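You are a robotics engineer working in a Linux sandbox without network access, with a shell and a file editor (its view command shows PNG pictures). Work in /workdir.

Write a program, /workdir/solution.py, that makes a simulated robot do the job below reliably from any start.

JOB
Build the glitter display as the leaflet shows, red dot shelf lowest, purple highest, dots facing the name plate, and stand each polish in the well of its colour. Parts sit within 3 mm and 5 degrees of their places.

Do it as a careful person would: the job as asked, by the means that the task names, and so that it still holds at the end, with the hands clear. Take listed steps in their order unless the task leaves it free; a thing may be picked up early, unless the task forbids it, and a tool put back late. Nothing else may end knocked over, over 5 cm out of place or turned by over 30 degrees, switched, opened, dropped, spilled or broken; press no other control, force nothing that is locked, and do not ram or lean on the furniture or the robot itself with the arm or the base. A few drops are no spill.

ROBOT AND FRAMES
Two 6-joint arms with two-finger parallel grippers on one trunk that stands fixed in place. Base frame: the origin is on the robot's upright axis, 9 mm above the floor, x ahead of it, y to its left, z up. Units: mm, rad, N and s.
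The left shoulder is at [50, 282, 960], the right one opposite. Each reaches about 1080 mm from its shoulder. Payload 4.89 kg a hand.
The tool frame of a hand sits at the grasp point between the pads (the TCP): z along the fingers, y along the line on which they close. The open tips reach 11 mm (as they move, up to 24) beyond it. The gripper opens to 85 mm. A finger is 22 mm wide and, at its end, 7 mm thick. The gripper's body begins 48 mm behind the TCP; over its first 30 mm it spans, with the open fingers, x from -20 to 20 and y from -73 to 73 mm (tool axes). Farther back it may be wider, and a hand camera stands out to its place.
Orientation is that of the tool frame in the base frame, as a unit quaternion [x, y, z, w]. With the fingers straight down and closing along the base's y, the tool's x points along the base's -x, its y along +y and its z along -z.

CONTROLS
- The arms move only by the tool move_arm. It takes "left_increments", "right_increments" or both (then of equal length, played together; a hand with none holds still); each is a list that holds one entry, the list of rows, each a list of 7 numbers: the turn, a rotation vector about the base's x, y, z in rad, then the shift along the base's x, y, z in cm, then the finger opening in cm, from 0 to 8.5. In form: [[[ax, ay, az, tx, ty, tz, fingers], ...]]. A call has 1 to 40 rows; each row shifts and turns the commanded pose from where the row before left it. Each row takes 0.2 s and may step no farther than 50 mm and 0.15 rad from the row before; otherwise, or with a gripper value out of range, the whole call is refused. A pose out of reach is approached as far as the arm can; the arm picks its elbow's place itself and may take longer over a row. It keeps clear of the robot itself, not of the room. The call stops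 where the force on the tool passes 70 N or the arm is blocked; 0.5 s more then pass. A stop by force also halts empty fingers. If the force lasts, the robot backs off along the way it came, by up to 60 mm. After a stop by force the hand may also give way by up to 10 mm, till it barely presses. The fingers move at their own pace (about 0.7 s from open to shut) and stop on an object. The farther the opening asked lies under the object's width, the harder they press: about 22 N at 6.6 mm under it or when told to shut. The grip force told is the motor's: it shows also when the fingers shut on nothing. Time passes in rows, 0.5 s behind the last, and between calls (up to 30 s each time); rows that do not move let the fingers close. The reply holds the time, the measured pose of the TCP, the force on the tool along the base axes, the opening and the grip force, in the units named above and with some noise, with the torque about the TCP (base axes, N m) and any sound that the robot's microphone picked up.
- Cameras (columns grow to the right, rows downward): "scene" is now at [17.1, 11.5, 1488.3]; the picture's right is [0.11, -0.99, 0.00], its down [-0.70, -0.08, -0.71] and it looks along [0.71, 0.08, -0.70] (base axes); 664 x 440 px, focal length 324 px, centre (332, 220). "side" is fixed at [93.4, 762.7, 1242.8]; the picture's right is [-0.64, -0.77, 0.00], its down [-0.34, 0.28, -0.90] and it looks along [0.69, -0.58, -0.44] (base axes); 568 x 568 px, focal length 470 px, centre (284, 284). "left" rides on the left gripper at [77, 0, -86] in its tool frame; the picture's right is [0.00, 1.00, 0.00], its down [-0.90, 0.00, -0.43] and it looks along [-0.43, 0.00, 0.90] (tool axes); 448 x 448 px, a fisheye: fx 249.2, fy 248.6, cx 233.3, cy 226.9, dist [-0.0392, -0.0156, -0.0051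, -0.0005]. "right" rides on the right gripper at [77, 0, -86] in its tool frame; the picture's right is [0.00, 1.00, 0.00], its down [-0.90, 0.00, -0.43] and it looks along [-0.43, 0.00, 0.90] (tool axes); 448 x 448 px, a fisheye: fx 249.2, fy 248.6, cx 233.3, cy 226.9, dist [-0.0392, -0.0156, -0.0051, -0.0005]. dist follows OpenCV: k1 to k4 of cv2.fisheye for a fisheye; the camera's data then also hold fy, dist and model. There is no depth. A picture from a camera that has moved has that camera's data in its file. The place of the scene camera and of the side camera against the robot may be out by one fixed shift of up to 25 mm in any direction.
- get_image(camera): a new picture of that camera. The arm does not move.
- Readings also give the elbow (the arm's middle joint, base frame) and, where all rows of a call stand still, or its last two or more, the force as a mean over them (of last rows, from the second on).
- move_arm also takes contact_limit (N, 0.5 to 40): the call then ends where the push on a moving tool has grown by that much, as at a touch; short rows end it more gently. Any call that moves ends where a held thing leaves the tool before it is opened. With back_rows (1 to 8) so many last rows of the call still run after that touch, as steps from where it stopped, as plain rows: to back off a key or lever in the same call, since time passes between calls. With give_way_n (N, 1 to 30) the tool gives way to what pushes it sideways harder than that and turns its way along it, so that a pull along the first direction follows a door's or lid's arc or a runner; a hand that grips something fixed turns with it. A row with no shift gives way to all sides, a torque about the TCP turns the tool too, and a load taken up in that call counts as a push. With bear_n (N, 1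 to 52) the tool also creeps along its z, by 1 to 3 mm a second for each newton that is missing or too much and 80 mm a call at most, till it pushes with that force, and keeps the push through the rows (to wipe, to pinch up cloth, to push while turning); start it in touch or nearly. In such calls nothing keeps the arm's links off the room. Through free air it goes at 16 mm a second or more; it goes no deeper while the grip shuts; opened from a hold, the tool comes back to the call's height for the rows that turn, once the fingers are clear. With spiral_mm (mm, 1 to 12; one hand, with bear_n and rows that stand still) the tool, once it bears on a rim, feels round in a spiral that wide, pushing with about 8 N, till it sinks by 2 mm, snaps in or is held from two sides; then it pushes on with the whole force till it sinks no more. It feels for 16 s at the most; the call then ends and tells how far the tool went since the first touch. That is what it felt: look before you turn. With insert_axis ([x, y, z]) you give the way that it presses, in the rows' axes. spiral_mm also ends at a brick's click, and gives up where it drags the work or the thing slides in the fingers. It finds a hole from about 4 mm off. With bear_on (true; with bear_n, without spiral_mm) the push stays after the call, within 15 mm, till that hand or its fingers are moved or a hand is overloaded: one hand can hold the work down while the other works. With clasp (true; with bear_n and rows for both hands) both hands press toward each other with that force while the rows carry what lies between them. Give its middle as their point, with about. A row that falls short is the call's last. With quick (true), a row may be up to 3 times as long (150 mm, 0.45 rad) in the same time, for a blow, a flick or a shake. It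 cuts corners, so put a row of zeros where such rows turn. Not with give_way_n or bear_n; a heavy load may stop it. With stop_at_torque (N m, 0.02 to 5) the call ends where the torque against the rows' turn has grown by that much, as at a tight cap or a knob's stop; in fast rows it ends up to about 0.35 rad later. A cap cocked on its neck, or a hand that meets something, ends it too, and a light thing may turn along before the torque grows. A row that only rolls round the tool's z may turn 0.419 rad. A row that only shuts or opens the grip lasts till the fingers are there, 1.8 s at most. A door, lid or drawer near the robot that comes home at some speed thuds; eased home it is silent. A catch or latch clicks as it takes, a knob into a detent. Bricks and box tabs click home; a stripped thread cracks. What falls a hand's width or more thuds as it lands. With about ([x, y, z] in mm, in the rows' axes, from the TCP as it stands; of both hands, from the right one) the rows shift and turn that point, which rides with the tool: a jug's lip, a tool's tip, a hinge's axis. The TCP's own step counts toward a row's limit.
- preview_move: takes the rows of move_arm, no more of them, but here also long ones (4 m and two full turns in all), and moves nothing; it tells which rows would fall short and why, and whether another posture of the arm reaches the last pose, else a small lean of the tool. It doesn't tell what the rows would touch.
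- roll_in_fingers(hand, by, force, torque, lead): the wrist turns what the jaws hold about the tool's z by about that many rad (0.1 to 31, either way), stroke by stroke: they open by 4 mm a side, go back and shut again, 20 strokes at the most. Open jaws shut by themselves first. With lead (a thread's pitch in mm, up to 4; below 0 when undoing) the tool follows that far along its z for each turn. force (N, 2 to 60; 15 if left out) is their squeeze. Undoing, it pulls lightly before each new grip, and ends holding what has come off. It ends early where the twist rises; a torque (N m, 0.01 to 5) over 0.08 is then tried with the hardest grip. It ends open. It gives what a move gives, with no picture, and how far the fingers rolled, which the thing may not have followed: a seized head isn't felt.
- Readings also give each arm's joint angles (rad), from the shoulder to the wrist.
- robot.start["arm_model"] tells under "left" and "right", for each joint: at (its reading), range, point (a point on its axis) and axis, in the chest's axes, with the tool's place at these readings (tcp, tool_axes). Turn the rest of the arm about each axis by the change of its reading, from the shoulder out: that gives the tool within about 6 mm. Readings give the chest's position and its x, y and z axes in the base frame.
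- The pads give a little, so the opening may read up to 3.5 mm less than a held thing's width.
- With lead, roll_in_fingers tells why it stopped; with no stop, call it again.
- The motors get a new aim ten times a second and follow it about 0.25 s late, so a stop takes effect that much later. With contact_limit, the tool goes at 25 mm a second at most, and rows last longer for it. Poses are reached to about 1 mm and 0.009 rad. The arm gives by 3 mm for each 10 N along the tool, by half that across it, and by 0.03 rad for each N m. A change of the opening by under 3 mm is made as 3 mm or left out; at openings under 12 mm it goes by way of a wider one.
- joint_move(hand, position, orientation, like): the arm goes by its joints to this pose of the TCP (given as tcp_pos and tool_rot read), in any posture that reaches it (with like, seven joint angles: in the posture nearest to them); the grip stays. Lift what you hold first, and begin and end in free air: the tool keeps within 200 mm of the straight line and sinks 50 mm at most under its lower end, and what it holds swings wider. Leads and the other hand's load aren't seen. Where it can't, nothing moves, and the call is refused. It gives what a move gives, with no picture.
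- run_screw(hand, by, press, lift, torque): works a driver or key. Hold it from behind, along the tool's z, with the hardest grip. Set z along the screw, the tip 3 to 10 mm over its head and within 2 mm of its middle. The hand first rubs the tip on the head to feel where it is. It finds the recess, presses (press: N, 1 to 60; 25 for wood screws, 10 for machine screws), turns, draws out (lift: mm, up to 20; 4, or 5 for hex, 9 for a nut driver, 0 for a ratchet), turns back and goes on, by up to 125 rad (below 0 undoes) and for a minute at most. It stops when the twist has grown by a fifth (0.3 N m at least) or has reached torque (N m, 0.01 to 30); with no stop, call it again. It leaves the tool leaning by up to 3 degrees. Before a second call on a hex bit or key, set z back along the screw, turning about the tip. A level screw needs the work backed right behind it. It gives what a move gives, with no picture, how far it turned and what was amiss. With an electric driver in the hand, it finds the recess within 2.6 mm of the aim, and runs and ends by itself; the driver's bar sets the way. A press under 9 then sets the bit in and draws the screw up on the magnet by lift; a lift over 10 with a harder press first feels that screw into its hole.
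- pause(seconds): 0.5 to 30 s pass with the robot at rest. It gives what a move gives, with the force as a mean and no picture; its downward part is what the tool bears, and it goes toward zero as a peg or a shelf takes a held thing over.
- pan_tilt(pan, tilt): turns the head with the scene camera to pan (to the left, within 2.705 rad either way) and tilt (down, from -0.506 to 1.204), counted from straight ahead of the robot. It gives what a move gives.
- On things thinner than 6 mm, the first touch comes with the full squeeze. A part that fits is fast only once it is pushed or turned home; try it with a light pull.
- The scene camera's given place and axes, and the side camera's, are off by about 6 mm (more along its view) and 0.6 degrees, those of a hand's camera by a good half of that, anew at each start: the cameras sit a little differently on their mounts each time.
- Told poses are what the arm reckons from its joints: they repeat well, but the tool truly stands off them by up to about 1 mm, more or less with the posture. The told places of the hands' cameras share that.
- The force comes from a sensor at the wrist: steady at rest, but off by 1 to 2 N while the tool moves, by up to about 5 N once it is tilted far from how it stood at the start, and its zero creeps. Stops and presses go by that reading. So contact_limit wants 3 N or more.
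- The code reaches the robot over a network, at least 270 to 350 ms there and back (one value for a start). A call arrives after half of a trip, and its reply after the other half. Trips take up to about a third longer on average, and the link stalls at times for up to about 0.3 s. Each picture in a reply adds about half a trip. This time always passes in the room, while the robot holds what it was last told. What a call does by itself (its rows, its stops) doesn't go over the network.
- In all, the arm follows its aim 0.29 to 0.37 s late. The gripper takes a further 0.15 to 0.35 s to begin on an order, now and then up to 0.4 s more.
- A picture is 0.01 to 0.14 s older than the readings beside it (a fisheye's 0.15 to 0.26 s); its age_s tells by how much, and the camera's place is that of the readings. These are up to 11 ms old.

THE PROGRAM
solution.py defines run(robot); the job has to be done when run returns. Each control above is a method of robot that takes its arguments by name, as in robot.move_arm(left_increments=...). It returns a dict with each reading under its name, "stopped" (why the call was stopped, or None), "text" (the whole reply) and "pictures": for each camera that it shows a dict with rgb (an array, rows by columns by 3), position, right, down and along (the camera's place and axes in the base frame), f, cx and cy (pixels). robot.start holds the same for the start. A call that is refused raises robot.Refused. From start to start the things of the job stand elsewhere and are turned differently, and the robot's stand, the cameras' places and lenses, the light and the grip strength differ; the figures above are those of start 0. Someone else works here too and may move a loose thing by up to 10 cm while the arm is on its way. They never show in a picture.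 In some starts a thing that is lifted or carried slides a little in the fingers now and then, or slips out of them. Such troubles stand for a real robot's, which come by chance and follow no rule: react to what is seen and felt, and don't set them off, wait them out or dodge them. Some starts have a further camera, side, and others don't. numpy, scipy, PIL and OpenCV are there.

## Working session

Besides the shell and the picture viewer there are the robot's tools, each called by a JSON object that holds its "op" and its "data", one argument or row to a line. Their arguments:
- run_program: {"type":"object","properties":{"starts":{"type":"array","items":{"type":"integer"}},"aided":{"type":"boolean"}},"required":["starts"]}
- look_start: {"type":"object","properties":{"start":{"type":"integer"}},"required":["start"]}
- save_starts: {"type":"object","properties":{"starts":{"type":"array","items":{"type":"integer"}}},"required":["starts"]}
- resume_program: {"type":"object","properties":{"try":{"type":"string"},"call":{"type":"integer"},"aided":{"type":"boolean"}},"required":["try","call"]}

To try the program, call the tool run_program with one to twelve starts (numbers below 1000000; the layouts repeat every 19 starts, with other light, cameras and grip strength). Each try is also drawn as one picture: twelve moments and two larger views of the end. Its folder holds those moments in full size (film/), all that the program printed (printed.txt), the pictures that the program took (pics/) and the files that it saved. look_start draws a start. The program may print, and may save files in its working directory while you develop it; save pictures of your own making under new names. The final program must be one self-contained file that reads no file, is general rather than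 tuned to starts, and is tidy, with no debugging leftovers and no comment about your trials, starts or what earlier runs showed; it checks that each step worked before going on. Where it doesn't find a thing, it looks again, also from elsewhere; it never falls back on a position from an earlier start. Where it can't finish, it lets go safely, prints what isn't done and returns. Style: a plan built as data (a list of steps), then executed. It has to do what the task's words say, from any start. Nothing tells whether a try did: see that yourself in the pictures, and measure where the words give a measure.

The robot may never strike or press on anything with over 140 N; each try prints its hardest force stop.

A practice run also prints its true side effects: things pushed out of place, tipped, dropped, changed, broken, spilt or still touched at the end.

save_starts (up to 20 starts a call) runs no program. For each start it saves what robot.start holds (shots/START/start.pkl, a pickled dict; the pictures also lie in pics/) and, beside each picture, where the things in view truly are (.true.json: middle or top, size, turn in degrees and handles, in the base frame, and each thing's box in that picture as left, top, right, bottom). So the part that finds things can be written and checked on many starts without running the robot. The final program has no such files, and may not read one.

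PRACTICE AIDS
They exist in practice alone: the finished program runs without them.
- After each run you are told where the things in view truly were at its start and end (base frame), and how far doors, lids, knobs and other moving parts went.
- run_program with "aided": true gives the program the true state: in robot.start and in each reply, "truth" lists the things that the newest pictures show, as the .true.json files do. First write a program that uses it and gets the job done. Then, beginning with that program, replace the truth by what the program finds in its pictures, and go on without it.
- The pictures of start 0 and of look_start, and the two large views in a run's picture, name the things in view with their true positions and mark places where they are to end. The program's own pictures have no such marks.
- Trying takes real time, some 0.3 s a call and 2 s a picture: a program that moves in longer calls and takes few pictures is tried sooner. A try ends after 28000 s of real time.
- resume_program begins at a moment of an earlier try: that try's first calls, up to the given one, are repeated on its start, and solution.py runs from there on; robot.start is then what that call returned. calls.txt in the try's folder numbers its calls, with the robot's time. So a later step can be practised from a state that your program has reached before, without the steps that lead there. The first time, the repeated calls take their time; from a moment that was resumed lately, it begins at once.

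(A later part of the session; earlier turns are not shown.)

```bash
cd /workdir && cat src/1_geometry.py src/2_shapes.py src/3_hand.py
```

```text
"""Builds the glitter display: cheeks, shelves, polishes and name plate, in the leaflet's order.

The parts are found in the pictures of the hand cameras by their colours and outlines. For each
step a grasp is chosen that suits both where the part stands and where it belongs; where there
is none, the part is first put down on a free spot and taken again. Units: mm, rad, N.
"""
from contextlib import suppress
from dataclasses import dataclass, field, replace
from itertools import islice, product

import cv2
import numpy as np
from scipy.spatial import Delaunay
from scipy.spatial.transform import Rotation

# ---------------------------------------------------------------------------------------------
# Poses (4 x 4 matrices)
# ---------------------------------------------------------------------------------------------

X, Y, Z = np.eye(3)


def frame(position=(0, 0, 0), turn=(0, 0, 0)):
    pose = np.eye(4)
    pose[:3, :3] = Rotation.from_rotvec(turn).as_matrix()
    pose[:3, 3] = position
    return pose


def turn_of(pose):
    return Rotation.from_matrix(pose[:3, :3]).as_rotvec()


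def lean_of(pose):
    return np.arccos(np.clip(pose[2, 2], -1, 1))


def shifted(poses, shift):
    poses = poses.copy()
    poses[..., :3, 3] += shift
    return poses


def apply(poses, points):
    """Points (n, 3) carried by one pose, or by each of several."""
    return points @ np.swapaxes(poses[..., :3, :3], -1, -2) + poses[..., None, :3, 3]


def local(pose, points):
    return (points - pose[:3, 3]) @ pose[:3, :3]


def norm(vectors):
    return np.sqrt(np.einsum("...i,...i", vectors, vectors))


def unit(vectors):
    return vectors / (norm(vectors)[..., None] + 1e-9)


def ramp(values, zero, one):
    return np.clip((values - zero) / (one - zero), 0, 1)


def grid(xs, ys, zs):
    return np.stack(np.meshgrid(xs, ys, zs, indexing="ij"), -1).reshape(-1, 3).astype(float)


def circle(count):
    angles = np.arange(count) * 2 * np.pi / count
    return np.stack([np.cos(angles), np.sin(angles), 0 * angles], 1)


inverse = np.linalg.inv
DOWN, HALF_TURN = frame(turn=np.pi * Y), frame(turn=np.pi * Z)


# ---------------------------------------------------------------------------------------------
# The kit. Each shape has its origin in the middle of its foot and its front towards -y.
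# ---------------------------------------------------------------------------------------------

ROWS = (("red", "silver", "navy"), ("gold", "green", "pink", "black"), ("purple", "orange", "teal"))
STEPS = ((-50, 22), (0, 50), (50, 78))
CHEEK_X, CHEEK_Y, PLATE_Y, SLOT_FLOOR = 113, 14.3, -82, 14
WELL_PITCH, WELL_RADIUS, WELL_FLOOR, WELL_RIM = 53.55, 18, 6.5, 14
UPRIGHT, ON_END = frame(), [frame(turn=side * np.pi / 2 * Y) for side in (-1, 1)]


def well_places(row):
    return (np.arange(len(row)) - (len(row) - 1) / 2) * WELL_PITCH


def well_outline(x, eye):
    """The border of the coloured floor of a well: its own edge, or the rim that hides it."""
    ring = circle(24)
    for z, other in ((WELL_FLOOR, WELL_RIM), (WELL_RIM, WELL_FLOOR)):
        points = WELL_RADIUS * ring + (x, 0, z)
        crossing = eye + (points - eye) * (eye[2] - other) / (eye[2] - z)
        shows = norm(crossing - (x, 0, other)) < WELL_RADIUS
        yield points[shows], np.cross(Z, ring)[shows], ring[shows]


class Rod:
    """An upright cone about (x, y), from radius r0 at height z0 to r1 at z1."""

    def __init__(self, x, y, z0, z1, r0, r1, colour, free_ends):
        self.ends = np.array([(x, y, z0), (x, y, z1)], float)
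        self.radii, self.colour, self.free_ends = (r0, r1), colour, free_ends

    def distance(self, points):
        (x, y, z0), (_, _, z1) = self.ends
        z = points[..., 2]
        across = np.hypot(points[..., 0] - x, points[..., 1] - y) - np.interp(z, (z0, z1), self.radii)
        along = np.maximum(z0 - z, z - z1)
        return np.where((across > 0) & (along > 0), np.hypot(across, along), np.maximum(across, along))

    def hides(self, eye, points):
        rays = eye - points
        nearest = np.sum((self.ends[0] - points)[:, :2] * rays[:, :2], 1) / (norm(rays[:, :2]) ** 2 + 1e-9)
        low, high = np.sort((self.ends[:, 2, None] - points[:, 2]) / (rays[:, 2] + 1e-9), 0)
        way = np.clip(np.clip(nearest, low, high), 0, 1)
        return self.distance(points + way[:, None] * rays) < 0.01

    def outline(self, eye, up):
        toward = unit((eye - self.ends[0]) * (1, 1, 0))
        away = (eye - self.ends[0]) @ toward
        height, flare = self.ends[1, 2] - self.ends[0, 2], self.radii[1] - self.radii[0]
        graze = (self.radii[0] + flare * (eye[2] - self.ends[0, 2]) / height) / (away + 1e-9)
        if abs(graze) < 0.8:
            share = np.linspace(0.1, 0.9, int(height / 4))[:, None]
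            for side in (-1, 1):
                out = graze * toward + side * np.sqrt(1 - graze ** 2) * np.cross(Z, toward)
                along = height * Z + flare * out
                yield self.ends[0] + self.radii[0] * out + share * along, along, out, self.colour
        for end in self.free_ends:
            ring = circle(int(8 + 1.5 * self.radii[end]))
            face = Z if end else -Z
            ring = ring[(ring @ toward > graze) != ((eye - self.ends[end]) @ face > 0)]
            yield self.ends[end] + self.radii[end] * ring, np.cross(Z, ring), ring + face, self.colour


class Block:
    """A row of boxes of one width, each given as (from y, to y, height)."""

    def __init__(self, width, steps, colour):
        half = width / 2
        self.colour = colour
        self.boxes = [np.array([(-half, y0, 0), (half, y1, z)], float) for y0, y1, z in steps]
        tops = [(0, y, z) for y0, y1, z in steps for y in (y0, y1)]
        corners = np.array([(0, steps[0][0], 0), *tops, (0, steps[-1][1], 0)], float)
        following = np.roll(corners, -1, 0)
        faces = unit(np.cross(X, following - corners))
        self.edges = []
        for i, (a, b) in enumerate(zip(corners, following)):
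            for start, end, other in ((a - half * X, b - half * X, -X), (a + half * X, b + half * X, X),
                                      (a - half * X, a + half * X, faces[i - 1])):
                along = unit(end - start)
                count = int(1.5 * np.sqrt(norm(end - start)))
                self.edges.append((np.linspace(start + 3 * along, end - 3 * along, count), along, faces[i], other))

    def distance(self, points):
        distances = []
        for low, high in self.boxes:
            beyond = np.maximum(low - points, points - high)
            inside = np.maximum(np.maximum(beyond[..., 0], beyond[..., 1]), beyond[..., 2])
            distances.append(norm(np.maximum(beyond, 0)) + np.minimum(inside, 0))
        return np.min(distances, 0)

    def hides(self, eye, points):
        hidden = np.zeros(len(points), bool)
        for box in self.boxes:
            ways = (box[:, None] - points) / (eye - points + 1e-9)
            hidden |= np.maximum(ways.min(0).max(1), 0) < np.minimum(ways.max(0).min(1), 1)
        return hidden

    def outline(self, eye, up):
        for points, along, *faces in self.edges:
            lower, upper = sorted(faces, key=lambda face: face @ up)
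            facing = [(eye - points[0]) @ face > 0 for face in (lower, upper)]
            # Of a white block, only the face that is lit from above looks white.
            if self.colour == "white" and upper @ up > 0.7 and facing[1]:
                yield points, along, lower + 0.1 * upper, "white"
            elif sum(facing) == 1:
                yield points, along, lower + upper, "no white" if self.colour == "white" else self.colour


@dataclass(eq=False)
class Shape:
    solids: list
    paint: dict             # colour -> points that show it
    pinches: list           # (point between the pads, closing axis, width, cost)
    rests: list             # the ways in which it can lie on the table, upright first
    symmetry: int = 1       # turns about z that look alike; 0 for a round thing
    hem: float = 11         # the fingers stay above this height
    play: float = 9         # they let go by opening so much wider than the part
    slack: float = 1.2      # it has gone home when the hand is so close to its reckoned height
    wells: tuple = ()
    face_paint: dict = None     # what it shows instead when its back is turned up
    skin: np.ndarray = field(init=False)

    def __post_init__(self):
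        skin = []
        for solid in self.solids:
            if isinstance(solid, Rod):
                skin += [end + radius * circle(8) for end, radius in zip(solid.ends, solid.radii)]
            else:
                skin += [grid(*(np.linspace(a, b, 2 + int((b - a) / 24)) for a, b in box.T)) for box in solid.boxes]
        self.skin = np.concatenate(skin)

    def distance(self, points):
        return np.min([solid.distance(points) for solid in self.solids], 0)

    def hides(self, eye, points):
        return np.any([solid.hides(eye, points) for solid in self.solids], 0)

    def level(self, pose):
        """The height of its lowest point."""
        return apply(pose, self.skin)[:, 2].min()

    def set_down(self, pose, level):
        return shifted(pose, (level - self.level(pose)) * Z)

    def nearest_rest(self, pose):
        return max(self.rests, key=lambda rest: rest[2, :3] @ pose[2, :3])

    def paint_in(self, pose):
        return self.face_paint if self.face_paint and abs(pose[2, 1]) > 0.7 else self.paint

    def turns(self):
        """The turns about z after which it looks the same."""
        count = self.symmetry or 24
        return np.array([frame(turn=2 * np.pi * i / count * Z) for i in range(count)])

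    def attitudes(self, rests, levels):
        """Poses in each of the rests and at each of the levels, turned all the ways that look different."""
        return [self.set_down(frame(turn=np.radians(yaw) * Z) @ rest, level) for rest, level in product(rests, levels)
                for yaw in range(0, 360 // (self.symmetry or 90) if rest is UPRIGHT else 360, 4 if self.symmetry else 12)]

    def cocked(self):
        """Poses, from its seat, in which one end has stayed on the seat's rim."""
        halves = self.skin[:, :2].max(0)
        half, longest = halves.max(), (X, Y)[halves.argmax()]
        return [frame((3 - half) * way, 4 / half * np.cross(way, Z)) @ frame(half * way)
                for way in ((longest, -longest) if self.symmetry else circle(6))]

    def outline(self, eye, up):
        """Points of the outline seen from eye, with their tangents, outward directions and inner colours."""
        lines = [line for solid in self.solids for line in solid.outline(eye, up)]
        if eye[2] > 40:
            lines += [(*line, colour) for x, colour in zip(well_places(self.wells), self.wells)
                      for line in well_outline(x, eye)]
        points, tangents, outward = (np.concatenate([np.broadcast_to(line[i], line[0].shape) for line in lines])
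                                     for i in range(3))
        colours = np.concatenate([np.full(len(line[0]), line[3]) for line in lines])
        shows = ~self.hides(eye, points + 0.6 * outward) | np.isin(colours, self.wells)
        return points[shows], tangents[shows], outward[shows], colours[shows]


def plinth_shape():
    paint = {"wood": grid(np.linspace(-131, 131, 7), np.linspace(-96, 96, 5), [20]),
             "no wood": np.r_[grid([-146, 146], range(-90, 91, 45), [20]), grid(range(-120, 121, 60), [-111, 111], [20])]}
    walls = [((0, -95.2, 20), Y, 13.5, 0)] + [((x, 0, 20), X, 15.5, 1) for x in (-129.2, 129.2)]
    return Shape([Block(274, [(-102, 102, 22)], "wood")], paint, walls, [UPRIGHT], hem=16, play=6)


def cheek_shape():
    solids = [Block(16, [(y - 25, y + 25, z) for y, z in STEPS], "wood")]
    solids += [Rod(0, y, z, z + 12.6, 4, 4, "peg", [1]) for y, z in STEPS]
    paint = {"wood": np.concatenate([grid([-4, 4], [y - 20, y + 20], [4, z - 4]) for y, z in STEPS]),
             "peg": np.array([(0, y, z + 8.0) for y, z in STEPS]),
             "no peg": np.concatenate([grid([0], [y - 14, y + 14], [z + 8]) for y, z in STEPS])}
    faces = [(-50, 11), (-12, 36), (10, 36), (38, 40), (38, 64), (50, 64), (63, 64)]
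    pinches = [((0, y, z), X, 16, (y - 19) ** 2 / 3000) for y, z in faces]
    pinches += [((0, 50, 68), Y, 50, 2), ((0, -18, 25), Z, 50, 1), ((0, -68, 11), Z, 22, 5)]
    return Shape(solids, paint, pinches, [UPRIGHT, *ON_END])


def shelf_shape(row):
    paint = {colour: 9 * circle(4) + (x, 0, 11) for x, colour in zip(well_places(row), row)}
    paint["wood"] = np.r_[grid([-122, -102, 102, 122], [-17, 17], [14]), grid(well_places(row[1:]), [-17, 17], [14])]
    paint["no wood"] = np.r_[grid(range(-120, 121, 80), [-33, 33], [14]), grid([-136, 136], [-12, 12], [14])]
    pinches = [((x, 0, 8), Y, 48, x ** 2 / 1200) for x in range(-60, 61, 15)]
    return Shape([Block(254, [(-24, 24, 16)], "wood")], paint, pinches, [UPRIGHT], hem=2.5, wells=row)


def plate_shape():
    paint = {"white": grid(np.linspace(-54, 54, 10), [-2, 2], [29]),
             "no white": np.r_[grid(np.linspace(-54, 54, 5), [-14, 14], [29]), grid([-68, 68], [-2, 2], [29])]}
    face = {"white": grid(np.linspace(-54, 54, 10), [6], [4, 9]), "letters": grid(np.linspace(-40, 40, 9), [6], [20]),
            "no white": np.r_[grid(np.linspace(-54, 54, 5), [6], [-8, 38]), grid([-68, 68], [6], [8, 22])]}
    pinches = [((x, 0, 22), Y, 12, x ** 2 / 2500) for x in (-50, -42, -26.75, 0, 26.75, 42, 50)]
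    pinches += [((x, 0, 15), Z, 30, 0) for x in (-30, 0, 30)]
    rests = [UPRIGHT, *ON_END, frame(turn=np.pi / 2 * X)]
    return Shape([Block(120, [(-6, 6, 30)], "white")], paint, pinches, rests, symmetry=2, hem=16, play=4, face_paint=face)


def polish_shape(colour):
    solids = [Rod(0, 0, 7, 41, 15.6, 14.2, colour, [0]), Rod(0, 0, 42.5, 76.5, 9, 8.6, "black", [0, 1])]
    paint = {"cap": np.r_[5 * circle(3) + 56 * Z, -5 * circle(3) + 69 * Z],
             colour: np.r_[11 * circle(6) + 12 * Z, 11 * circle(6) + 26 * Z]}
    shape = Shape(solids, paint, [((0, 0, 63), Y, 18.5, 0)], [UPRIGHT, frame(turn=1.62 * Y)], symmetry=0, hem=48, slack=5)
    shape.skin = np.r_[shape.skin, 17 * circle(8)]
    return shape


@dataclass(eq=False)
class Part:
    name: str
    shape: Shape
    seat: np.ndarray = None     # where it belongs, in the plinth's frame
    pose: np.ndarray = None     # where it was seen last
    found: bool = False         # whether it is known to be there still
    built: bool = False         # whether it is in its seat

    @property
    def kind(self):
        return self.name.split()[-1]

    def distance(self, points):
        return self.shape.distance(local(self.pose, points))

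    def distance_to(self, other):
        return min(a.distance(apply(b.pose, b.shape.skin)).min() for a, b in ((self, other), (other, self)))

    def hides(self, eye, points):
        return self.shape.hides(local(self.pose, eye), local(self.pose, points))


# ---------------------------------------------------------------------------------------------
# The hand, in the tool frame
# ---------------------------------------------------------------------------------------------

# Straight edges of one half of the open gripper, with the background to one side of each.
GRIPPER_EDGES = np.array([
    (-10.85, -42.78, 5.00, -10.90, -42.78, -22.00), (6.00, -42.61, 10.13, -6.01, -42.67, 10.26),
    (10.70, -48.60, 7.72, 10.62, -44.38, 7.54), (17.02, -28.82, -68.82, 17.02, -38.43, -57.54),
    (10.18, -13.01, -49.22, 10.17, -8.61, -49.21), (10.25, -5.39, -49.92, 10.06, -2.09, -50.71),
    (11.82, -71.85, -58.98, 11.78, -73.98, -43.11), (-11.94, -61.62, -46.02, -11.80, -59.19, -64.02),
    (7.25, -66.39, -33.94, 7.17, -62.07, -32.28), (7.74, -36.89, -73.99, 7.70, -33.47, -69.22),
    (6.91, -56.18, -21.71, 7.02, -56.06, -4.09)]).reshape(-1, 2, 3)
WIDE, EMPTY = 85, 6     # the widest opening, and one at which the fingers hold nothing


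def fingertip(opening):
    """How far the fingertips reach beyond the TCP."""
    return np.sqrt(57.5 ** 2 - (opening / 2 - 5.7) ** 2) - 33


def hand_balls(opening):
    """Centres and radii of balls that fill the fingers, the gripper, its camera and the wrist."""
    y, tip = opening / 2, fingertip(opening)
    knuckle, heel = np.array([0, y + 7.5, tip - 44.5]), np.array([0, y + 25.5, tip - 51])
    crank = np.array([0, 56 + 0.07 * opening, -63 - 0.28 * opening])
    finger = [(grid([-7.5, 0, 7.5], [y + 3.8], tip - np.array([3.6, 12, 23, 34])), 3.8),
              (grid([-2, 2], [y + 6.8], tip - np.array([17, 26, 35])), 6.8),
              (np.linspace(heel, crank, 4)[1:] + 4 * Y, 11),
              (grid([0], [10], [-58]), 12), (grid([0], [22], [-76]), 20)]
    finger += [(np.linspace(heel, crank, 4) + x * X, 7) for x in (-6, 6)]
    finger += [(np.linspace(knuckle, (0, 14, -75), 4) + x * X, 6.5) for x in (-12, 12)]
    groups = finger + [(centres * (1, -1, 1), radius) for centres, radius in finger]
    groups += [(grid([0], [0], [-108]), 36), (grid([0], [0], [-135, -170, -205, -242, -265]), 43),
               (grid([50], [0], [-112]), 15), (grid([78], [0], [-97]), 26)]
    return (np.concatenate([centres for centres, _ in groups]),
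            np.concatenate([np.full(len(centres), radius) for centres, radius in groups]))
```

```bash
cd /workdir && cat src/4_vision.py
```

```text
# ---------------------------------------------------------------------------------------------
# Seeing
# ---------------------------------------------------------------------------------------------

# Directions in the plane of log(red / green) and log(blue / green), in degrees.
HUES = {"red": -1, "pink": 30, "purple": 58, "navy": 100, "teal": 179, "green": -143, "gold": -78, "orange": -41}
FLAT = np.array([30, 30, 0.7, 1e-4, 1e-4, 0.3])     # how free a fit is in each of the six directions
FREE = np.array([30, 30, 30, 0.3, 0.3, 0.3])
SNUG = np.array([0.3, 0.3, 0.2, 1e-4, 1e-4, 0.003])
IN_HAND = np.array([1.5, 0.7, 1.5, 0.005, 0.04, 0.01])


def camera_pose(picture):
    pose = frame(picture["position"])
    pose[:3, :3] = Rotation.from_matrix(np.c_[picture["right"], picture["down"], picture["along"]]).as_matrix()
    return pose


def sample(image, pixels, mode=cv2.INTER_LINEAR):
    maps = np.float32(pixels if pixels.ndim == 3 else pixels[None])
    values = cv2.remap(image, maps, None, mode)
    return values if pixels.ndim == 3 else values[0]


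class View:
    """One picture of a hand's fisheye camera, with the table's white divided out."""

    def __init__(self, picture, tool, mount, opening):
        self.tool, self.camera = tool, tool @ mount
        self.centre = np.array([picture["cx"], picture["cy"]])
        self.focal = np.array([picture["f"], picture["fy"]])
        self.bend = [*picture["dist"][::-1], 1]
        rgb = cv2.GaussianBlur(np.float32(picture["rgb"]), (0, 0), 0.7)
        least = rgb.min(2)
        self.rgb = rgb / np.median(rgb[least >= np.percentile(least, 88)], 0)
        self.maps = {}
        self.clear = np.zeros(least.shape, np.uint8)
        cv2.circle(self.clear, self.centre.astype(int), int(0.98 * picture["f"]), 1, -1)
        centres, radii = hand_balls(opening)
        for centre, radius in zip(apply(tool, centres[:-2]), radii):
            size = picture["f"] * np.arcsin(min(1, radius / norm(centre - self.eye)))
            cv2.circle(self.clear, self.project(centre).astype(int), int(size + 4), 0, -1)
        self.clear = cv2.morphologyEx(self.clear, cv2.MORPH_OPEN, np.ones((13, 13), np.uint8))
        self.clear[[0, 1, 2, -3, -2, -1]] = self.clear[:, [0, 1, 2, -3, -2, -1]] = 0

    @property
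    def eye(self):
        return self.camera[:3, 3]

    def project(self, points):
        seen = local(self.camera, points)
        aside = norm(seen[..., :2]) + 1e-9
        angle = np.minimum(np.arctan2(aside, seen[..., 2]), 1.35)
        return self.centre + self.focal * seen[..., :2] * (angle * np.polyval(self.bend, angle ** 2) / aside)[..., None]

    def shows(self, pixels):
        return sample(self.clear, pixels, cv2.INTER_NEAREST) > 0

    def likeness(self, colour, pixels):
        """How much each of the pixels looks like the colour, from 0 to 1."""
        if colour.startswith("no "):
            return 1 - self.likeness(colour[3:], pixels)
        if colour not in self.maps:
            self.maps[colour] = np.uint8(255 * self.rate(colour))
        return sample(self.maps[colour], pixels) / np.float32(255)

    def rate(self, colour):
        red, green, blue = np.log(self.rgb + 0.05).transpose(2, 0, 1)
        chroma, hue = np.hypot(red - green, blue - green), np.degrees(np.arctan2(blue - green, red - green))
        bright = self.rgb.max(2)

        def near(angle, width):
            return ramp(np.abs((hue - angle + 180) % 360 - 180), width + 9, width)

        if colour in ("black", "cap"):
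            return ramp(bright, 0.45 if colour == "black" else 0.32, 0.18) * ramp(chroma, 0.36, 0.22)
        if colour == "wood":
            return near(-42, 20) * ramp(chroma, 0.1, 0.25) * ramp(chroma, 1.25, 1.0) * ramp(self.rgb[..., 2], 0.75, 0.55)
        if colour == "peg":
            stands_out = self.rgb[..., 1] / (cv2.erode(self.rgb[..., 1], np.ones((19, 19), np.uint8)) + 0.02)
            return near(-60, 8) * ramp(chroma, 0.12, 0.24) * ramp(chroma, 0.8, 0.62) * ramp(stands_out, 1.3, 1.8)
        if colour == "groove":
            filled = cv2.morphologyEx(red, cv2.MORPH_CLOSE, np.ones((7, 7), np.uint8))
            return ramp(filled - red, 0.05, 0.4)
        if colour == "letters":
            return cv2.dilate(ramp(red + blue - 2 * green, 0.02, 0.08) * ramp(green, -0.9, -0.6), np.ones((5, 5), np.uint8))
        if colour == "silver":
            return ramp(chroma, 0.25, 0.15) * ramp(bright, 0.25, 0.4) * (0.3 + 0.7 * ramp(blue - green, 0.005, 0.035))
        table = ramp(chroma, 0.13, 0.07) * ramp(bright, 0.35, 0.5)
        if colour == "table":
            return table
        if colour == "white":
            light = self.rgb[..., 0]
            around = cv2.blur(light * table, (61, 61)) / (cv2.blur(table, (61, 61)) + 1e-3)
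            return table * ramp(light / (around + 1e-3), 1.02, 1.14)
        vivid = ramp(chroma + bright, 1.3, 1.6) if colour == "orange" else ramp(chroma, 0.3, 0.6)
        return near(HUES[colour], 10) * vivid

    def find_edges(self, pixels, normals, colours, reach):
        """For each pixel, the offset along its normal to the likeliest edge, and that edge's strength."""
        offsets = np.arange(-reach - 2, reach + 2.1, 0.5)
        lines = pixels[:, None] + offsets[:, None] * normals[:, None]
        rgb = sample(self.rgb, lines, cv2.INTER_CUBIC)
        slope = norm(rgb[:, 4:-2] - rgb[:, 2:-4])
        strength = slope / (norm(rgb[:, 3:-3]) + 0.25)
        for colour in set(colours):
            chosen = colours == colour
            likeness = self.likeness(colour, lines[chosen])
            inside, outside = likeness[:, :-6], likeness[:, 6:]
            strength[chosen] *= 0.15 + 0.35 * inside + 0.5 * np.maximum(inside - outside, 0)
        strength[np.isin(colours, ("white", "no white"))] *= 3
        peaks = (slope[:, 1:-1] >= slope[:, :-2]) & (slope[:, 1:-1] > slope[:, 2:])
        strength = np.where(peaks, strength[:, 1:-1], 0)
        best = np.argmax(strength / (1 + (offsets[4:-4] / reach) ** 2), 1)
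        rows = np.arange(len(best))
        before, at, after = (slope[rows, best + i] for i in range(3))
        between = np.clip(0.25 * (before - after) / (before - 2 * at + after - 1e-9), -0.25, 0.25)
        return offsets[best + 4] + between, ramp(strength[rows, best], 0.015, 0.12)

    def image_normals(self, points, tangents):
        """Pixels, unit normals there, and how the pixel moves along its normal when the point moves."""
        pixels = self.project(points)
        change = np.stack([self.project(points + 0.01 * axis) - pixels for axis in (X, Y, Z)], -1) / 0.01
        normals = unit(np.einsum("nij,nj->ni", change, tangents))[:, ::-1] * (1, -1)
        return pixels, normals, np.einsum("ni,nij->nj", normals, change)

    def unhidden(self, points, parts):
        free = self.shows(self.project(points))
        for part in parts:
            free &= ~part.hides(self.eye, points)
        return free

    def outline(self, group, others):
        """The visible outline of a group of parts, and what share of it is visible."""
        lines = []
        for index, part in enumerate(group):
            points, tangents, outward, colours = part.shape.outline(local(part.pose, self.eye), part.pose[2, :3])
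            turn = part.pose[:3, :3].T
            lines.append((apply(part.pose, points), tangents @ turn, outward @ turn, colours, np.full(len(points), index)))
        points, tangents, outward, colours, owners = map(np.concatenate, zip(*lines))
        bare = np.all([(owners == i) | ~part.hides(self.eye, points + outward) for i, part in enumerate(group)], 0)
        shows = bare & self.unhidden(points + outward, others)
        return points[shows], tangents[shows], outward[shows], colours[shows], shows.sum() / max(bare.sum(), 1)


def calibrate(pictures, mount):
    """The camera's true pose on the hand, from the outline of the open gripper."""
    blend = dict(pictures[0], rgb=np.percentile([picture["rgb"] for picture in pictures], 75, axis=0))
    view = View(blend, frame(), mount, WIDE)
    edges = np.r_[GRIPPER_EDGES, (GRIPPER_EDGES * (1, -1, 1))[:, ::-1]]
    points = np.concatenate([np.linspace(a, b, 8) for a, b in edges])
    tangents = np.repeat(edges[:, 1] - edges[:, 0], 8, 0)
    shifts = grid(*[np.arange(-12, 12.1, 1)] * 3)
    pixels, light = view.project(points - shifts[:, None]), np.log(view.rgb.mean(2) + 0.06)
    normals = view.image_normals(points, tangents)[1]
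    contrast = sample(light, pixels + 4 * normals) - sample(light, pixels - 4 * normals)
    view.camera = shifted(view.camera, shifts[np.argmax(contrast.mean(1))])
    for reach in (6, 5, 4, 3, 2, 2):
        pixels, normals, pull = view.image_normals(points, tangents)
        miss, strength = view.find_edges(pixels, normals, np.full(len(points), "black"), reach)
        weight = np.sqrt(strength / (1 + (16 * miss / reach ** 2) ** 2))
        rows = -np.c_[pull, np.cross(points - view.eye, pull)]
        view.camera = nudged(view.camera, np.linalg.lstsq(rows * weight[:, None], miss * weight)[0], frame(view.eye))
    return view.camera


def nudged(pose, change, pivot):
    """The pose after a shift and a turn that are given in the frame of the pivot."""
    return pivot @ frame(change[:3], change[3:6]) @ inverse(pivot) @ pose


@dataclass
class Fit:
    pose: np.ndarray
    seen: float = 0         # share of the outline that lies in view
    edges: float = 0        # share of that which is borne out by the pictures
    paint: float = 0        # how well the colours agree

    @property
    def score(self):
        return self.edges * self.paint


def fit_pose(group, views, others=(), freedom=FLAT, pivot=None, reaches=(7, 5, 3, 2, 2)):
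    """Moves a group of parts as one until its outline lies on the edges in the pictures; fits its first part."""
    pose, total = group[0].pose, np.zeros(7)
    pivot = frame(pose[:3, 3]) if pivot is None else pivot
    stiffness = np.r_[freedom, 0.4] ** -2.0     # the seventh unknown is a swelling of the outline, in pixels
    for reach in reaches:
        found, shares = [], []
        moved = [replace(part, pose=pose @ inverse(group[0].pose) @ part.pose) for part in group]
        for view in views:
            points, tangents, outward, colours, share = view.outline(moved, others)
            shares.append(share)
            if len(points) >= 6:
                pixels, normals, pull = view.image_normals(points, tangents)
                side = np.sign(np.sum(pull * outward, 1))[:, None]
                miss, strength = view.find_edges(pixels, normals * side, colours, reach)
                pull = pull * side @ pivot[:3, :3]
                found.append(np.c_[pull, np.cross(local(pivot, points), pull), np.ones(len(miss)), miss, strength])
        if not found:
            return Fit(group[0].pose)
        found = np.concatenate(found)
        rows, miss, strength = found[:, :7], found[:, 7], found[:, 8]
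        weighted = rows * (strength / (1 + (10 * miss / reach ** 2) ** 2))[:, None] / 0.6 ** 2
        change = np.linalg.solve(weighted.T @ rows + np.diag(stiffness), weighted.T @ miss - stiffness * total)
        total += change
        pose = nudged(pose, change, pivot)
    borne_out = np.mean((np.abs(miss - rows @ change) < 1) & (strength > 0.05))
    paints = [paint_score(part, views, [*others, *(member for member in moved if member is not part)]) for part in moved]
    return Fit(pose, max(shares), borne_out, np.mean([paint for paint in paints if paint is not None] or [0]))


def paint_score(part, views, others):
    """How well the part's colours agree, if any are in view; one that shows only in a few points counts for little."""
    scores, weights = [], []
    for colour, points in part.shape.paint_in(part.pose).items():
        points, values = apply(part.pose, points), []
        for view in views:
            behind = points + 300 * unit(points - view.eye)
            shows = view.unhidden(behind, [part, *others]) if colour.startswith("no ") else view.unhidden(points, others)
            values += list(view.likeness(colour, view.project(points))[shows])
        if values:
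            scores.append(np.log(np.mean(values) + 1e-3))
            weights.append(min(len(values) / len(points), 1) ** 2)
    return np.exp(np.average(scores, weights=weights)) if scores else None


class Chart:
    """What several views show of a stretch of the table, as maps from above."""
    CELL = 3

    def __init__(self, views, low, high):
        self.views, self.low = views, np.array(low, float)
        xs, ys = (np.arange(a, b, self.CELL) for a, b in zip(low, high))
        self.points = grid(xs, ys, [0]).reshape(len(xs), len(ys), 3)
        self.layers = {}

    def samples(self, colour, z):
        for view in self.views:
            pixels = view.project(self.points + z * Z)
            steep = (view.eye[2] - z) / norm(self.points + z * Z - view.eye)
            yield view.likeness(colour, pixels), view.shows(pixels) * steep ** 4

    def layer(self, colour, z):
        if (colour, z) not in self.layers:
            values, weights = np.swapaxes(list(self.samples(colour, z)), 0, 1)
            self.layers[colour, z] = np.float32(np.sum(values * weights, 0) / (weights.sum(0) + 1e-6))
        return self.layers[colour, z]

    def disagreement(self, colour, z):
        mean = self.layer(colour, z)
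        return sum(np.sum((values - mean) ** 2 * weights) for values, weights in self.samples(colour, z))

    def match(self, shape, pose):
        """How well the colours agree with the shape in this pose, when it is put at each cell."""
        score = 1
        for colour, points in shape.paint_in(pose).items():
            total = 0
            for x, y, z in apply(pose, points):
                layer = self.layer(colour, 2 * round(z / 2))
                slide = np.array([[1, 0, -y / self.CELL], [0, 1, -x / self.CELL]])
                total = total + cv2.warpAffine(layer, slide, layer.shape[::-1], flags=cv2.INTER_NEAREST)
            score = score * total / len(points)
        return score ** (1 / len(shape.paint_in(pose)))

    def candidates(self, shape, attitudes, count):
        """The poses that agree best with the colours, well apart from each other."""
        found = []
        for pose in attitudes:
            score = cv2.GaussianBlur(self.match(shape, pose), (3, 3), 0)
            for _ in range(3):
                _, best, _, cell = cv2.minMaxLoc(score)
                found.append((best, shifted(pose, self.points[cell[::-1]])))
                cv2.circle(score, cell, 7, 0, -1)
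        chosen = []
        for score, pose in sorted(found, key=lambda entry: -entry[0]):
            if score > 0.2 and len(chosen) < count and all(gap(shape, pose, other) > 20 for other in chosen):
                chosen.append(pose)
        return chosen


def gap(shape, pose, other):
    """The farthest that any point of the shape lies apart in the two poses."""
    points = shape.skin if shape.symmetry else shape.skin * Z
    return norm(apply(pose, points) - apply(other, points)).max()
```

```bash
cd /workdir && cat src/5_scene.py src/6_arm.py
```

```text
# ---------------------------------------------------------------------------------------------
# What stands where
# ---------------------------------------------------------------------------------------------

# The least score of a fit by which a part is recognised, and by which it is taken to be still in its place.
SURE = {"plinth": 0.5, "cheek": 0.5, "shelf": 0.6, "plate": 0.55, "polish": 0.33}
LIKELY = {"plinth": 0.28, "cheek": 0.3, "shelf": 0.33, "plate": 0.28, "polish": 0.11}


class Trouble(Exception):
    """Something did not go as planned."""


def slot_marks(pose, views):
    """How clearly the slots show where they would be in a plinth at this pose."""
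    cuts = [grid([x], PLATE_Y + np.linspace(-9, 9, 13), [20]) for x in range(-50, 51, 20)]
    cuts += [grid(x + np.linspace(-11, 11, 13), [y], [20]) for x in (-CHEEK_X, CHEEK_X) for y in (72, 78, 84)]
    lines = [(view, view.project(apply(pose, np.array(cuts)))) for view in views]
    return sum((view.likeness("groove", pixels) * view.shows(pixels)).max(1).sum() for view, pixels in lines)


class Scene:
    def __init__(self, parts):
        self.plinth = Part("plinth", plinth_shape())
        self.parts = [self.plinth, *parts]
        self.table = None       # its height
        self.ground = None      # the part of it that the kit was spread over

    def others(self, *excluded):
        return [part for part in self.parts if part.found and part not in excluded]

    def obstacles(self, load):
        """What to keep clear of: a missing part may still be where it was."""
        return [part for part in self.parts if part.pose is not None and part is not load]

    def loose(self):
        return [part for part in self.others(self.plinth) if not part.built]

    def missing(self):
        return [part for part in self.parts if not part.found and not part.built]

    def group(self, part):
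        """The part with all that is built into it."""
        return [part] + [other for other in self.parts if part is self.plinth and other.built]

    def place_of(self, part):
        return self.plinth.pose @ part.seat

    def built_before(self, part):
        """The parts that are yet to be built in before this one, as they will stand."""
        return [replace(earlier, pose=self.place_of(earlier))
                for earlier in self.parts[1:self.parts.index(part)] if not earlier.built]

    def put(self, part, pose):
        for member in self.group(part):
            member.pose, member.found = pose if member is part else pose @ member.seat, True

    def build_in(self, part):
        part.pose, part.found, part.built = self.place_of(part), True, True

    def lose(self, part):
        part.built = False
        for member in self.group(part):
            member.found = False

    def stands(self, part):
        return lean_of(part.pose) < 0.02 and abs(part.pose[2, 3] - self.table) < 1

    def on_table(self, points):
        return self.ground.find_simplex(points[..., :2]) >= 0

    def mark_ground(self):
        self.ground = Delaunay(np.concatenate([apply(part.pose, part.shape.skin)[:, :2] for part in self.others()]))

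    # Fitting a part to the pictures

    def fit(self, part, guess, views, **options):
        """Fits the part, with all that is built into it, in the four views that show it best."""
        skin = apply(guess, part.shape.skin)
        views = sorted(views, key=lambda view: norm(view.eye - guess[:3, 3]) - 1000 * view.shows(view.project(skin)).mean())
        group = self.group(part)
        placed = [replace(member, pose=guess if member is part else guess @ member.seat) for member in group]
        return fit_pose(placed, views[:4], self.others(*group), **options)

    def level_fit(self, part, guess, views):
        """A fit that keeps the guess's height and lean. The plate's ends are faint, so it is tried along its length."""
        shifts = range(-15, 16, 5) if part.kind == "plate" and abs(guess[2, 0]) < 0.5 else [0]
        fits = {shift: self.fit(part, guess @ frame(shift * X), views) for shift in shifts}
        best = fits[max(shifts, key=lambda shift: fits[shift].score - 0.003 * abs(shift))]
        return replace(best, pose=part.shape.set_down(best.pose, part.shape.level(guess)))

    def table_fit(self, part, guess, views):
        """The fit of the part as it rests on the table in the way nearest to the guess."""
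        shape = part.shape
        pose = max(guess @ shape.turns(), key=lambda turned: round(shape.nearest_rest(turned)[2, :3] @ turned[2, :3], 6))
        upward = (pose @ shape.nearest_rest(pose).T)[:3, 2]
        turn = np.arccos(min(upward[2], 1)) * unit(np.cross(upward, Z))
        pose = nudged(pose, np.r_[0, 0, 0, turn], frame(apply(pose, shape.skin).mean(0)))
        return self.level_fit(part, shape.set_down(pose, self.table), views)

    def snug_fit(self, part, pose, views):
        return self.fit(part, pose, views, freedom=SNUG, reaches=(3, 2, 2))

    # Finding parts

    def find_table(self, views):
        """Finds the table's height by that of the plinth."""
        chart, shape = Chart(views, (640, -350), (1100, 450)), self.plinth.shape
        level = min(range(660, 860, 10), key=lambda z: chart.disagreement("wood", z)) - 15
        fits = [self.fit(self.plinth, guess, views, freedom=FLAT + (0, 0, 20, 0, 0, 0))
                for guess in chart.candidates(shape, shape.attitudes([UPRIGHT], [level]), 4)]
        best = max(fits, key=lambda fit: fit.score, default=Fit(None))
        if best.score > SURE["plinth"]:
            self.table = best.pose[2, 3]

    def identify(self, views, low, high, fallen):
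        """Looks for the missing parts in a stretch of the table: standing on it and, if they may have fallen, anyhow."""
        chart = Chart(views, low, high)
        for likely, caution in [(self.standing, 1.3), (self.anyhow, 1)] if fallen else [(self.standing, 1)]:
            for part in self.missing():
                fits = [fit for fit in likely(part, chart) if fit.seen > 0.3 and self.has_room(part, fit.pose)]
                best = max(fits, key=lambda fit: fit.score * min(fit.seen, 0.7) ** 0.5, default=Fit(None))
                if fits and (fallen or best.score < 1.2 * SURE[part.kind]): note('ident', part, best, shifted(frame(), best.pose[:3, 3] * (1, 1, 0) + self.table * Z))  #DBG
                if best.score > caution * min(SURE[member.kind] for member in self.group(part)):
                    self.accept(part, best.pose, views)

    def standing(self, part, chart):
        """Likely fits of a part that stands on the table."""
        attitudes = part.shape.attitudes([UPRIGHT], [self.table])
        if part is self.plinth and part.pose is not None:
            attitudes = [pose for pose in attitudes if pose[:3, 0] @ part.pose[:3, 0] > 0.7]
        guesses = chart.candidates(part.shape, attitudes, 6)
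        if part.pose is not None and self.stands(part):
            guesses.append(part.pose)
        fits = sorted((self.fit(part, guess, chart.views) for guess in guesses), key=lambda fit: -fit.score)
        return [self.table_fit(part, fit.pose, chart.views) for fit in fits if self.has_room(part, fit.pose)]

    def anyhow(self, part, chart):
        """Likely fits of a part that lies on the table, leans on other parts or sits in its seat."""
        if part is self.plinth or not self.plinth.found:
            return self.standing(part, chart)
        shape, views = part.shape, chart.views
        guesses = [chart.candidates(shape, shape.attitudes(shape.rests, self.table + np.array(levels)), 10)
                   for levels in ([0], range(8, 33, 8), range(40, 113, 8))]
        lying = [self.fit(part, guess, views) for guess in guesses[0]]
        leaning = [self.fit(part, guess, views, freedom=FREE) for guess in [self.place_of(part), *sum(guesses, [])]]
        lying, leaning = (sorted(fits, key=lambda fit: -fit.score)[:5] for fits in (lying, leaning))
        fits = [self.table_fit(part, fit.pose, views) for fit in lying + leaning]
        for fit in (self.fit(part, rough.pose, views, freedom=FREE) for rough in leaning):
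            if self.is_propped(replace(part, pose=fit.pose)):
                fits.append(replace(fit, edges=0.9 * fit.edges))    # a freer fit has to do better
        return fits + [self.snug_fit(part, self.place_of(part), views)]

    def is_propped(self, part):
        """Whether it touches another part, and does not sink into the table."""
        return part.shape.level(part.pose) > self.table - 5 and min(map(part.distance_to, self.others())) < 10

    def has_room(self, part, pose):
        core = apply(pose, np.array([pinch[0] for pinch in part.shape.pinches], float))
        return all(other.distance(core).min() > -2 for other in self.others(*self.group(part)))

    def accept(self, part, pose, views):
        if part is self.plinth:
            turned = part.pose is None and slot_marks(pose @ HALF_TURN, views) > slot_marks(pose, views)
            self.put(part, pose @ HALF_TURN if turned else pose)
        elif self.plinth.found and any(gap(part.shape, pose, self.place_of(part) @ turn) < part.shape.slack + 2.5
                                       for turn in part.shape.turns()):
            self.build_in(part)
        else:
            self.put(part, pose)

    # Checking on parts

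    def measure(self, part, views):
        """Measures a part's place anew; it is missing if the last of the views does not show it there."""
        fit = self.level_fit(part, part.pose, views)
        note('cmp', part, fit)  #DBG
        if len(views) > 1: note('last', part, self.fit(part, fit.pose, views[-1:]), fit.pose)  #DBG
        if self.fit(part, fit.pose, views[-1:]).score < LIKELY[part.kind]:
            self.lose(part)
            raise Trouble(f"the {part.name} is not where it was")
        self.put(part, fit.pose)

    def review(self, parts, views):
        """Marks those of the loose parts as missing that the views should show, but do not."""
        for part in parts:
            steep = [view for view in views if unit(view.eye - part.pose[:3, 3])[2] > 0.72]
            if steep:
                fit = self.level_fit(part, part.pose, steep)
                if fit.seen > 0.7 and (fit.score < LIKELY[part.kind] or gap(part.shape, part.pose, fit.pose) > 7):
                    note('LOST', part, fit)  #DBG
                    self.lose(part)

    def check_seats(self, parts, views):
        """Marks those of the built parts as missing that are not in their seats, or are cocked in them."""
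        for part in parts:
            seated = self.snug_fit(part, part.pose, views)
            cocked = max(self.snug_fit(part, part.pose @ pose, views).edges for pose in part.shape.cocked())
            note('seated', part, seated); note('cocked', part, f'{cocked:.2f}')  #DBG
            if seated.score < LIKELY[part.kind] or cocked > seated.edges + 0.05:
                note('UNSEATED', part, f'{seated.score:.2f} {seated.edges:.2f} {cocked:.2f}')  #DBG
                self.lose(part)


# ---------------------------------------------------------------------------------------------
# The arms
# ---------------------------------------------------------------------------------------------

UPPER_ARM, FOREARM, SIDESTEP, WRIST_LINK, HAND_LENGTH = 425, 392, 134, 100, 242
STRETCH_LIMIT, ROLL_LIMIT = 813, 2.95


def line(start, end, step=45):
    """Poses that lead straight from start to end, one for each row of a move."""
    turn, shift = turn_of(end @ inverse(start)), end[:3, 3] - start[:3, 3]
    count = int(np.ceil(max(norm(shift) / step, norm(turn) / 0.14, 1)))
    return [frame(start[:3, 3] + share * shift, share * turn) @ frame(turn=turn_of(start))
            for share in np.arange(1, count + 1) / count]


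class Arm:
    def __init__(self, robot, name):
        self.robot, self.name = robot, name
        self.root = np.add(robot.start["arm_model"][name]["point"][0], robot.start["chest position"])
        self.side = np.sign(self.root[1])
        self.home = shifted(DOWN, self.root + (420, 60 * self.side, 90))
        self.read(robot.start)
        self.aim, self.asked = self.tool, WIDE
        self.mount = self.told_mount = inverse(self.tool) @ camera_pose(robot.start["pictures"][name])
        self.load = self.held = None    # the part in the hand, and its pose in the tool frame
        self.origin = None              # where that part was taken from

    def read(self, reply):
        self.tool = frame(reply[f"{self.name}_tcp_pos"], Rotation.from_quat(reply[f"{self.name}_tool_rot"]).as_rotvec())
        self.opening = reply[f"{self.name}_opening"]

    def is_out(self):
        return norm((self.aim - self.home)[:3, 3]) > 10

    def wrist(self, poses):
        """For tool poses: the wrist's centre, the elbow's axis, the wrist link and the forearm's end from the root."""
        centre = poses[..., :3, 3] - HAND_LENGTH * poses[..., :3, 2]
        x, y, _ = np.moveaxis(centre - self.root, -1, 0)
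        heading = np.arctan2(y, x) + self.side * np.arcsin(np.minimum(SIDESTEP / np.hypot(x, y), 1))
        hinge = np.stack([-np.sin(heading), np.cos(heading), 0 * heading], -1)
        link = unit(np.cross(poses[..., :3, 2], hinge))
        return centre, hinge, link, centre - WRIST_LINK * link + self.side * SIDESTEP * hinge - self.root

    def stretch(self, poses):
        return norm(self.wrist(poses)[3])

    def roll(self, poses):
        link = self.wrist(poses)[2]
        return np.arctan2(np.sum(poses[..., :3, 1] * link, -1), -np.sum(poses[..., :3, 0] * link, -1))

    def link_balls(self, poses):
        """Centres of balls along the wrist and the forearm, for each tool pose."""
        centre, hinge, link, end = self.wrist(poses)
        span = np.minimum(norm(end), STRETCH_LIMIT)[:, None]
        angle = np.arccos(np.clip((span ** 2 + FOREARM ** 2 - UPPER_ARM ** 2) / (2 * span * FOREARM), -1, 1))
        to_elbow = np.sin(angle) * np.cross(unit(end), hinge) - np.cos(angle) * unit(end)
        balls = [centre - way * link for way in (-15, 50, 115)]
        balls += [self.root + end - self.side * way * hinge for way in (-20, 70, 150)]
        return np.stack(balls + [self.root + end + way * to_elbow for way in (60, 120, 180, 240)], 1)

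    def sweep(self, start, end):
        """Poses from start to end that keep the arm within its reach and the last joint within its range."""
        rolls = self.roll(np.array([start, end]))
        count = 2 + int(max(norm(end[:3, 3] - start[:3, 3]) / 30,
                            (norm(end[:3, 2] - start[:3, 2]) + abs(rolls[1] - rolls[0])) / 0.13))
        poses = np.linspace(start, end, count)
        poses[:, :3, 2] = unit(poses[:, :3, 2])
        return self.rolled(self.drawn_in(poses), np.linspace(*rolls, count)[:, None])

    def rolled(self, poses, rolls):
        """The poses, turned about the tool's z to these angles of the last joint."""
        poses, link = poses.copy(), self.wrist(poses)[2]
        poses[..., :3, 0] = -np.cos(rolls) * link - np.sin(rolls) * np.cross(poses[..., :3, 2], link)
        poses[..., :3, 1] = np.cross(poses[..., :3, 2], poses[..., :3, 0])
        return poses

    def drawn_in(self, poses):
        """The poses, moved level towards the shoulder as far as is needed to reach them."""
        end = self.wrist(poses)[3]
        level = end * (1, 1, 0)
        excess = norm(level) - np.sqrt(STRETCH_LIMIT ** 2 - end[..., 2] ** 2)
        return shifted(poses, -unit(level) * np.maximum(excess, 0)[..., None])

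    def send(self, poses, **options):
        rows = [[*turn_of(b @ inverse(a)).tolist(), *((b - a)[:3, 3] / 10).tolist(), self.asked / 10]
                for a, b in zip([self.aim, *poses], poses)]
        try:
            reply = self.robot.move_arm(**{f"{self.name}_increments": [rows]}, **options)
        except self.robot.Refused as refusal:
            raise Trouble(f"a move was refused: {refusal}") from refusal
        self.read(reply)
        self.aim = self.tool if reply["stopped"] or "bear_n" in options else poses[-1]
        if self.load and "left the tool" in (reply["stopped"] or ""):
            self.read(self.robot.pause(seconds=1))
        if self.load and self.opening < EMPTY:
            raise Trouble("it slipped out of the fingers")
        return reply["stopped"]

    def follow(self, way, settle=0):
        """Moves through free air along the poses."""
        poses = [pose for a, b in zip([self.aim, *way], way) for pose in line(a, b)] + [way[-1]] * settle
        for first in range(0, len(poses), 40):
            stopped = self.send(poses[first:first + 40])
            if stopped:
                raise Trouble(f"the {self.name} arm stopped: {stopped}")
        self.aim = self.tool
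        if norm(self.tool[:3, 3] - way[-1][:3, 3]) > 8:
            raise Trouble(f"the {self.name} arm fell short")

    def feel(self, way, force):
        """Moves slowly along the poses, and very slowly to the last, until it meets something."""
        poses = [pose for a, b in zip([self.aim, *way], way) for pose in line(a, b, 3 if b is way[-1] else 10)]
        return any(self.send(poses[first:first + 40], contact_limit=force) for first in range(0, len(poses), 40))

    def grip(self, opening):
        self.asked = opening
        self.send([self.aim])

    def picture(self):
        return self.robot.get_image(camera=self.name)["pictures"][self.name]

    def view(self, picture):
        return View(picture, camera_pose(picture) @ inverse(self.told_mount), self.mount, min(self.opening, WIDE))

    def look(self):
        return self.view(self.picture())
```

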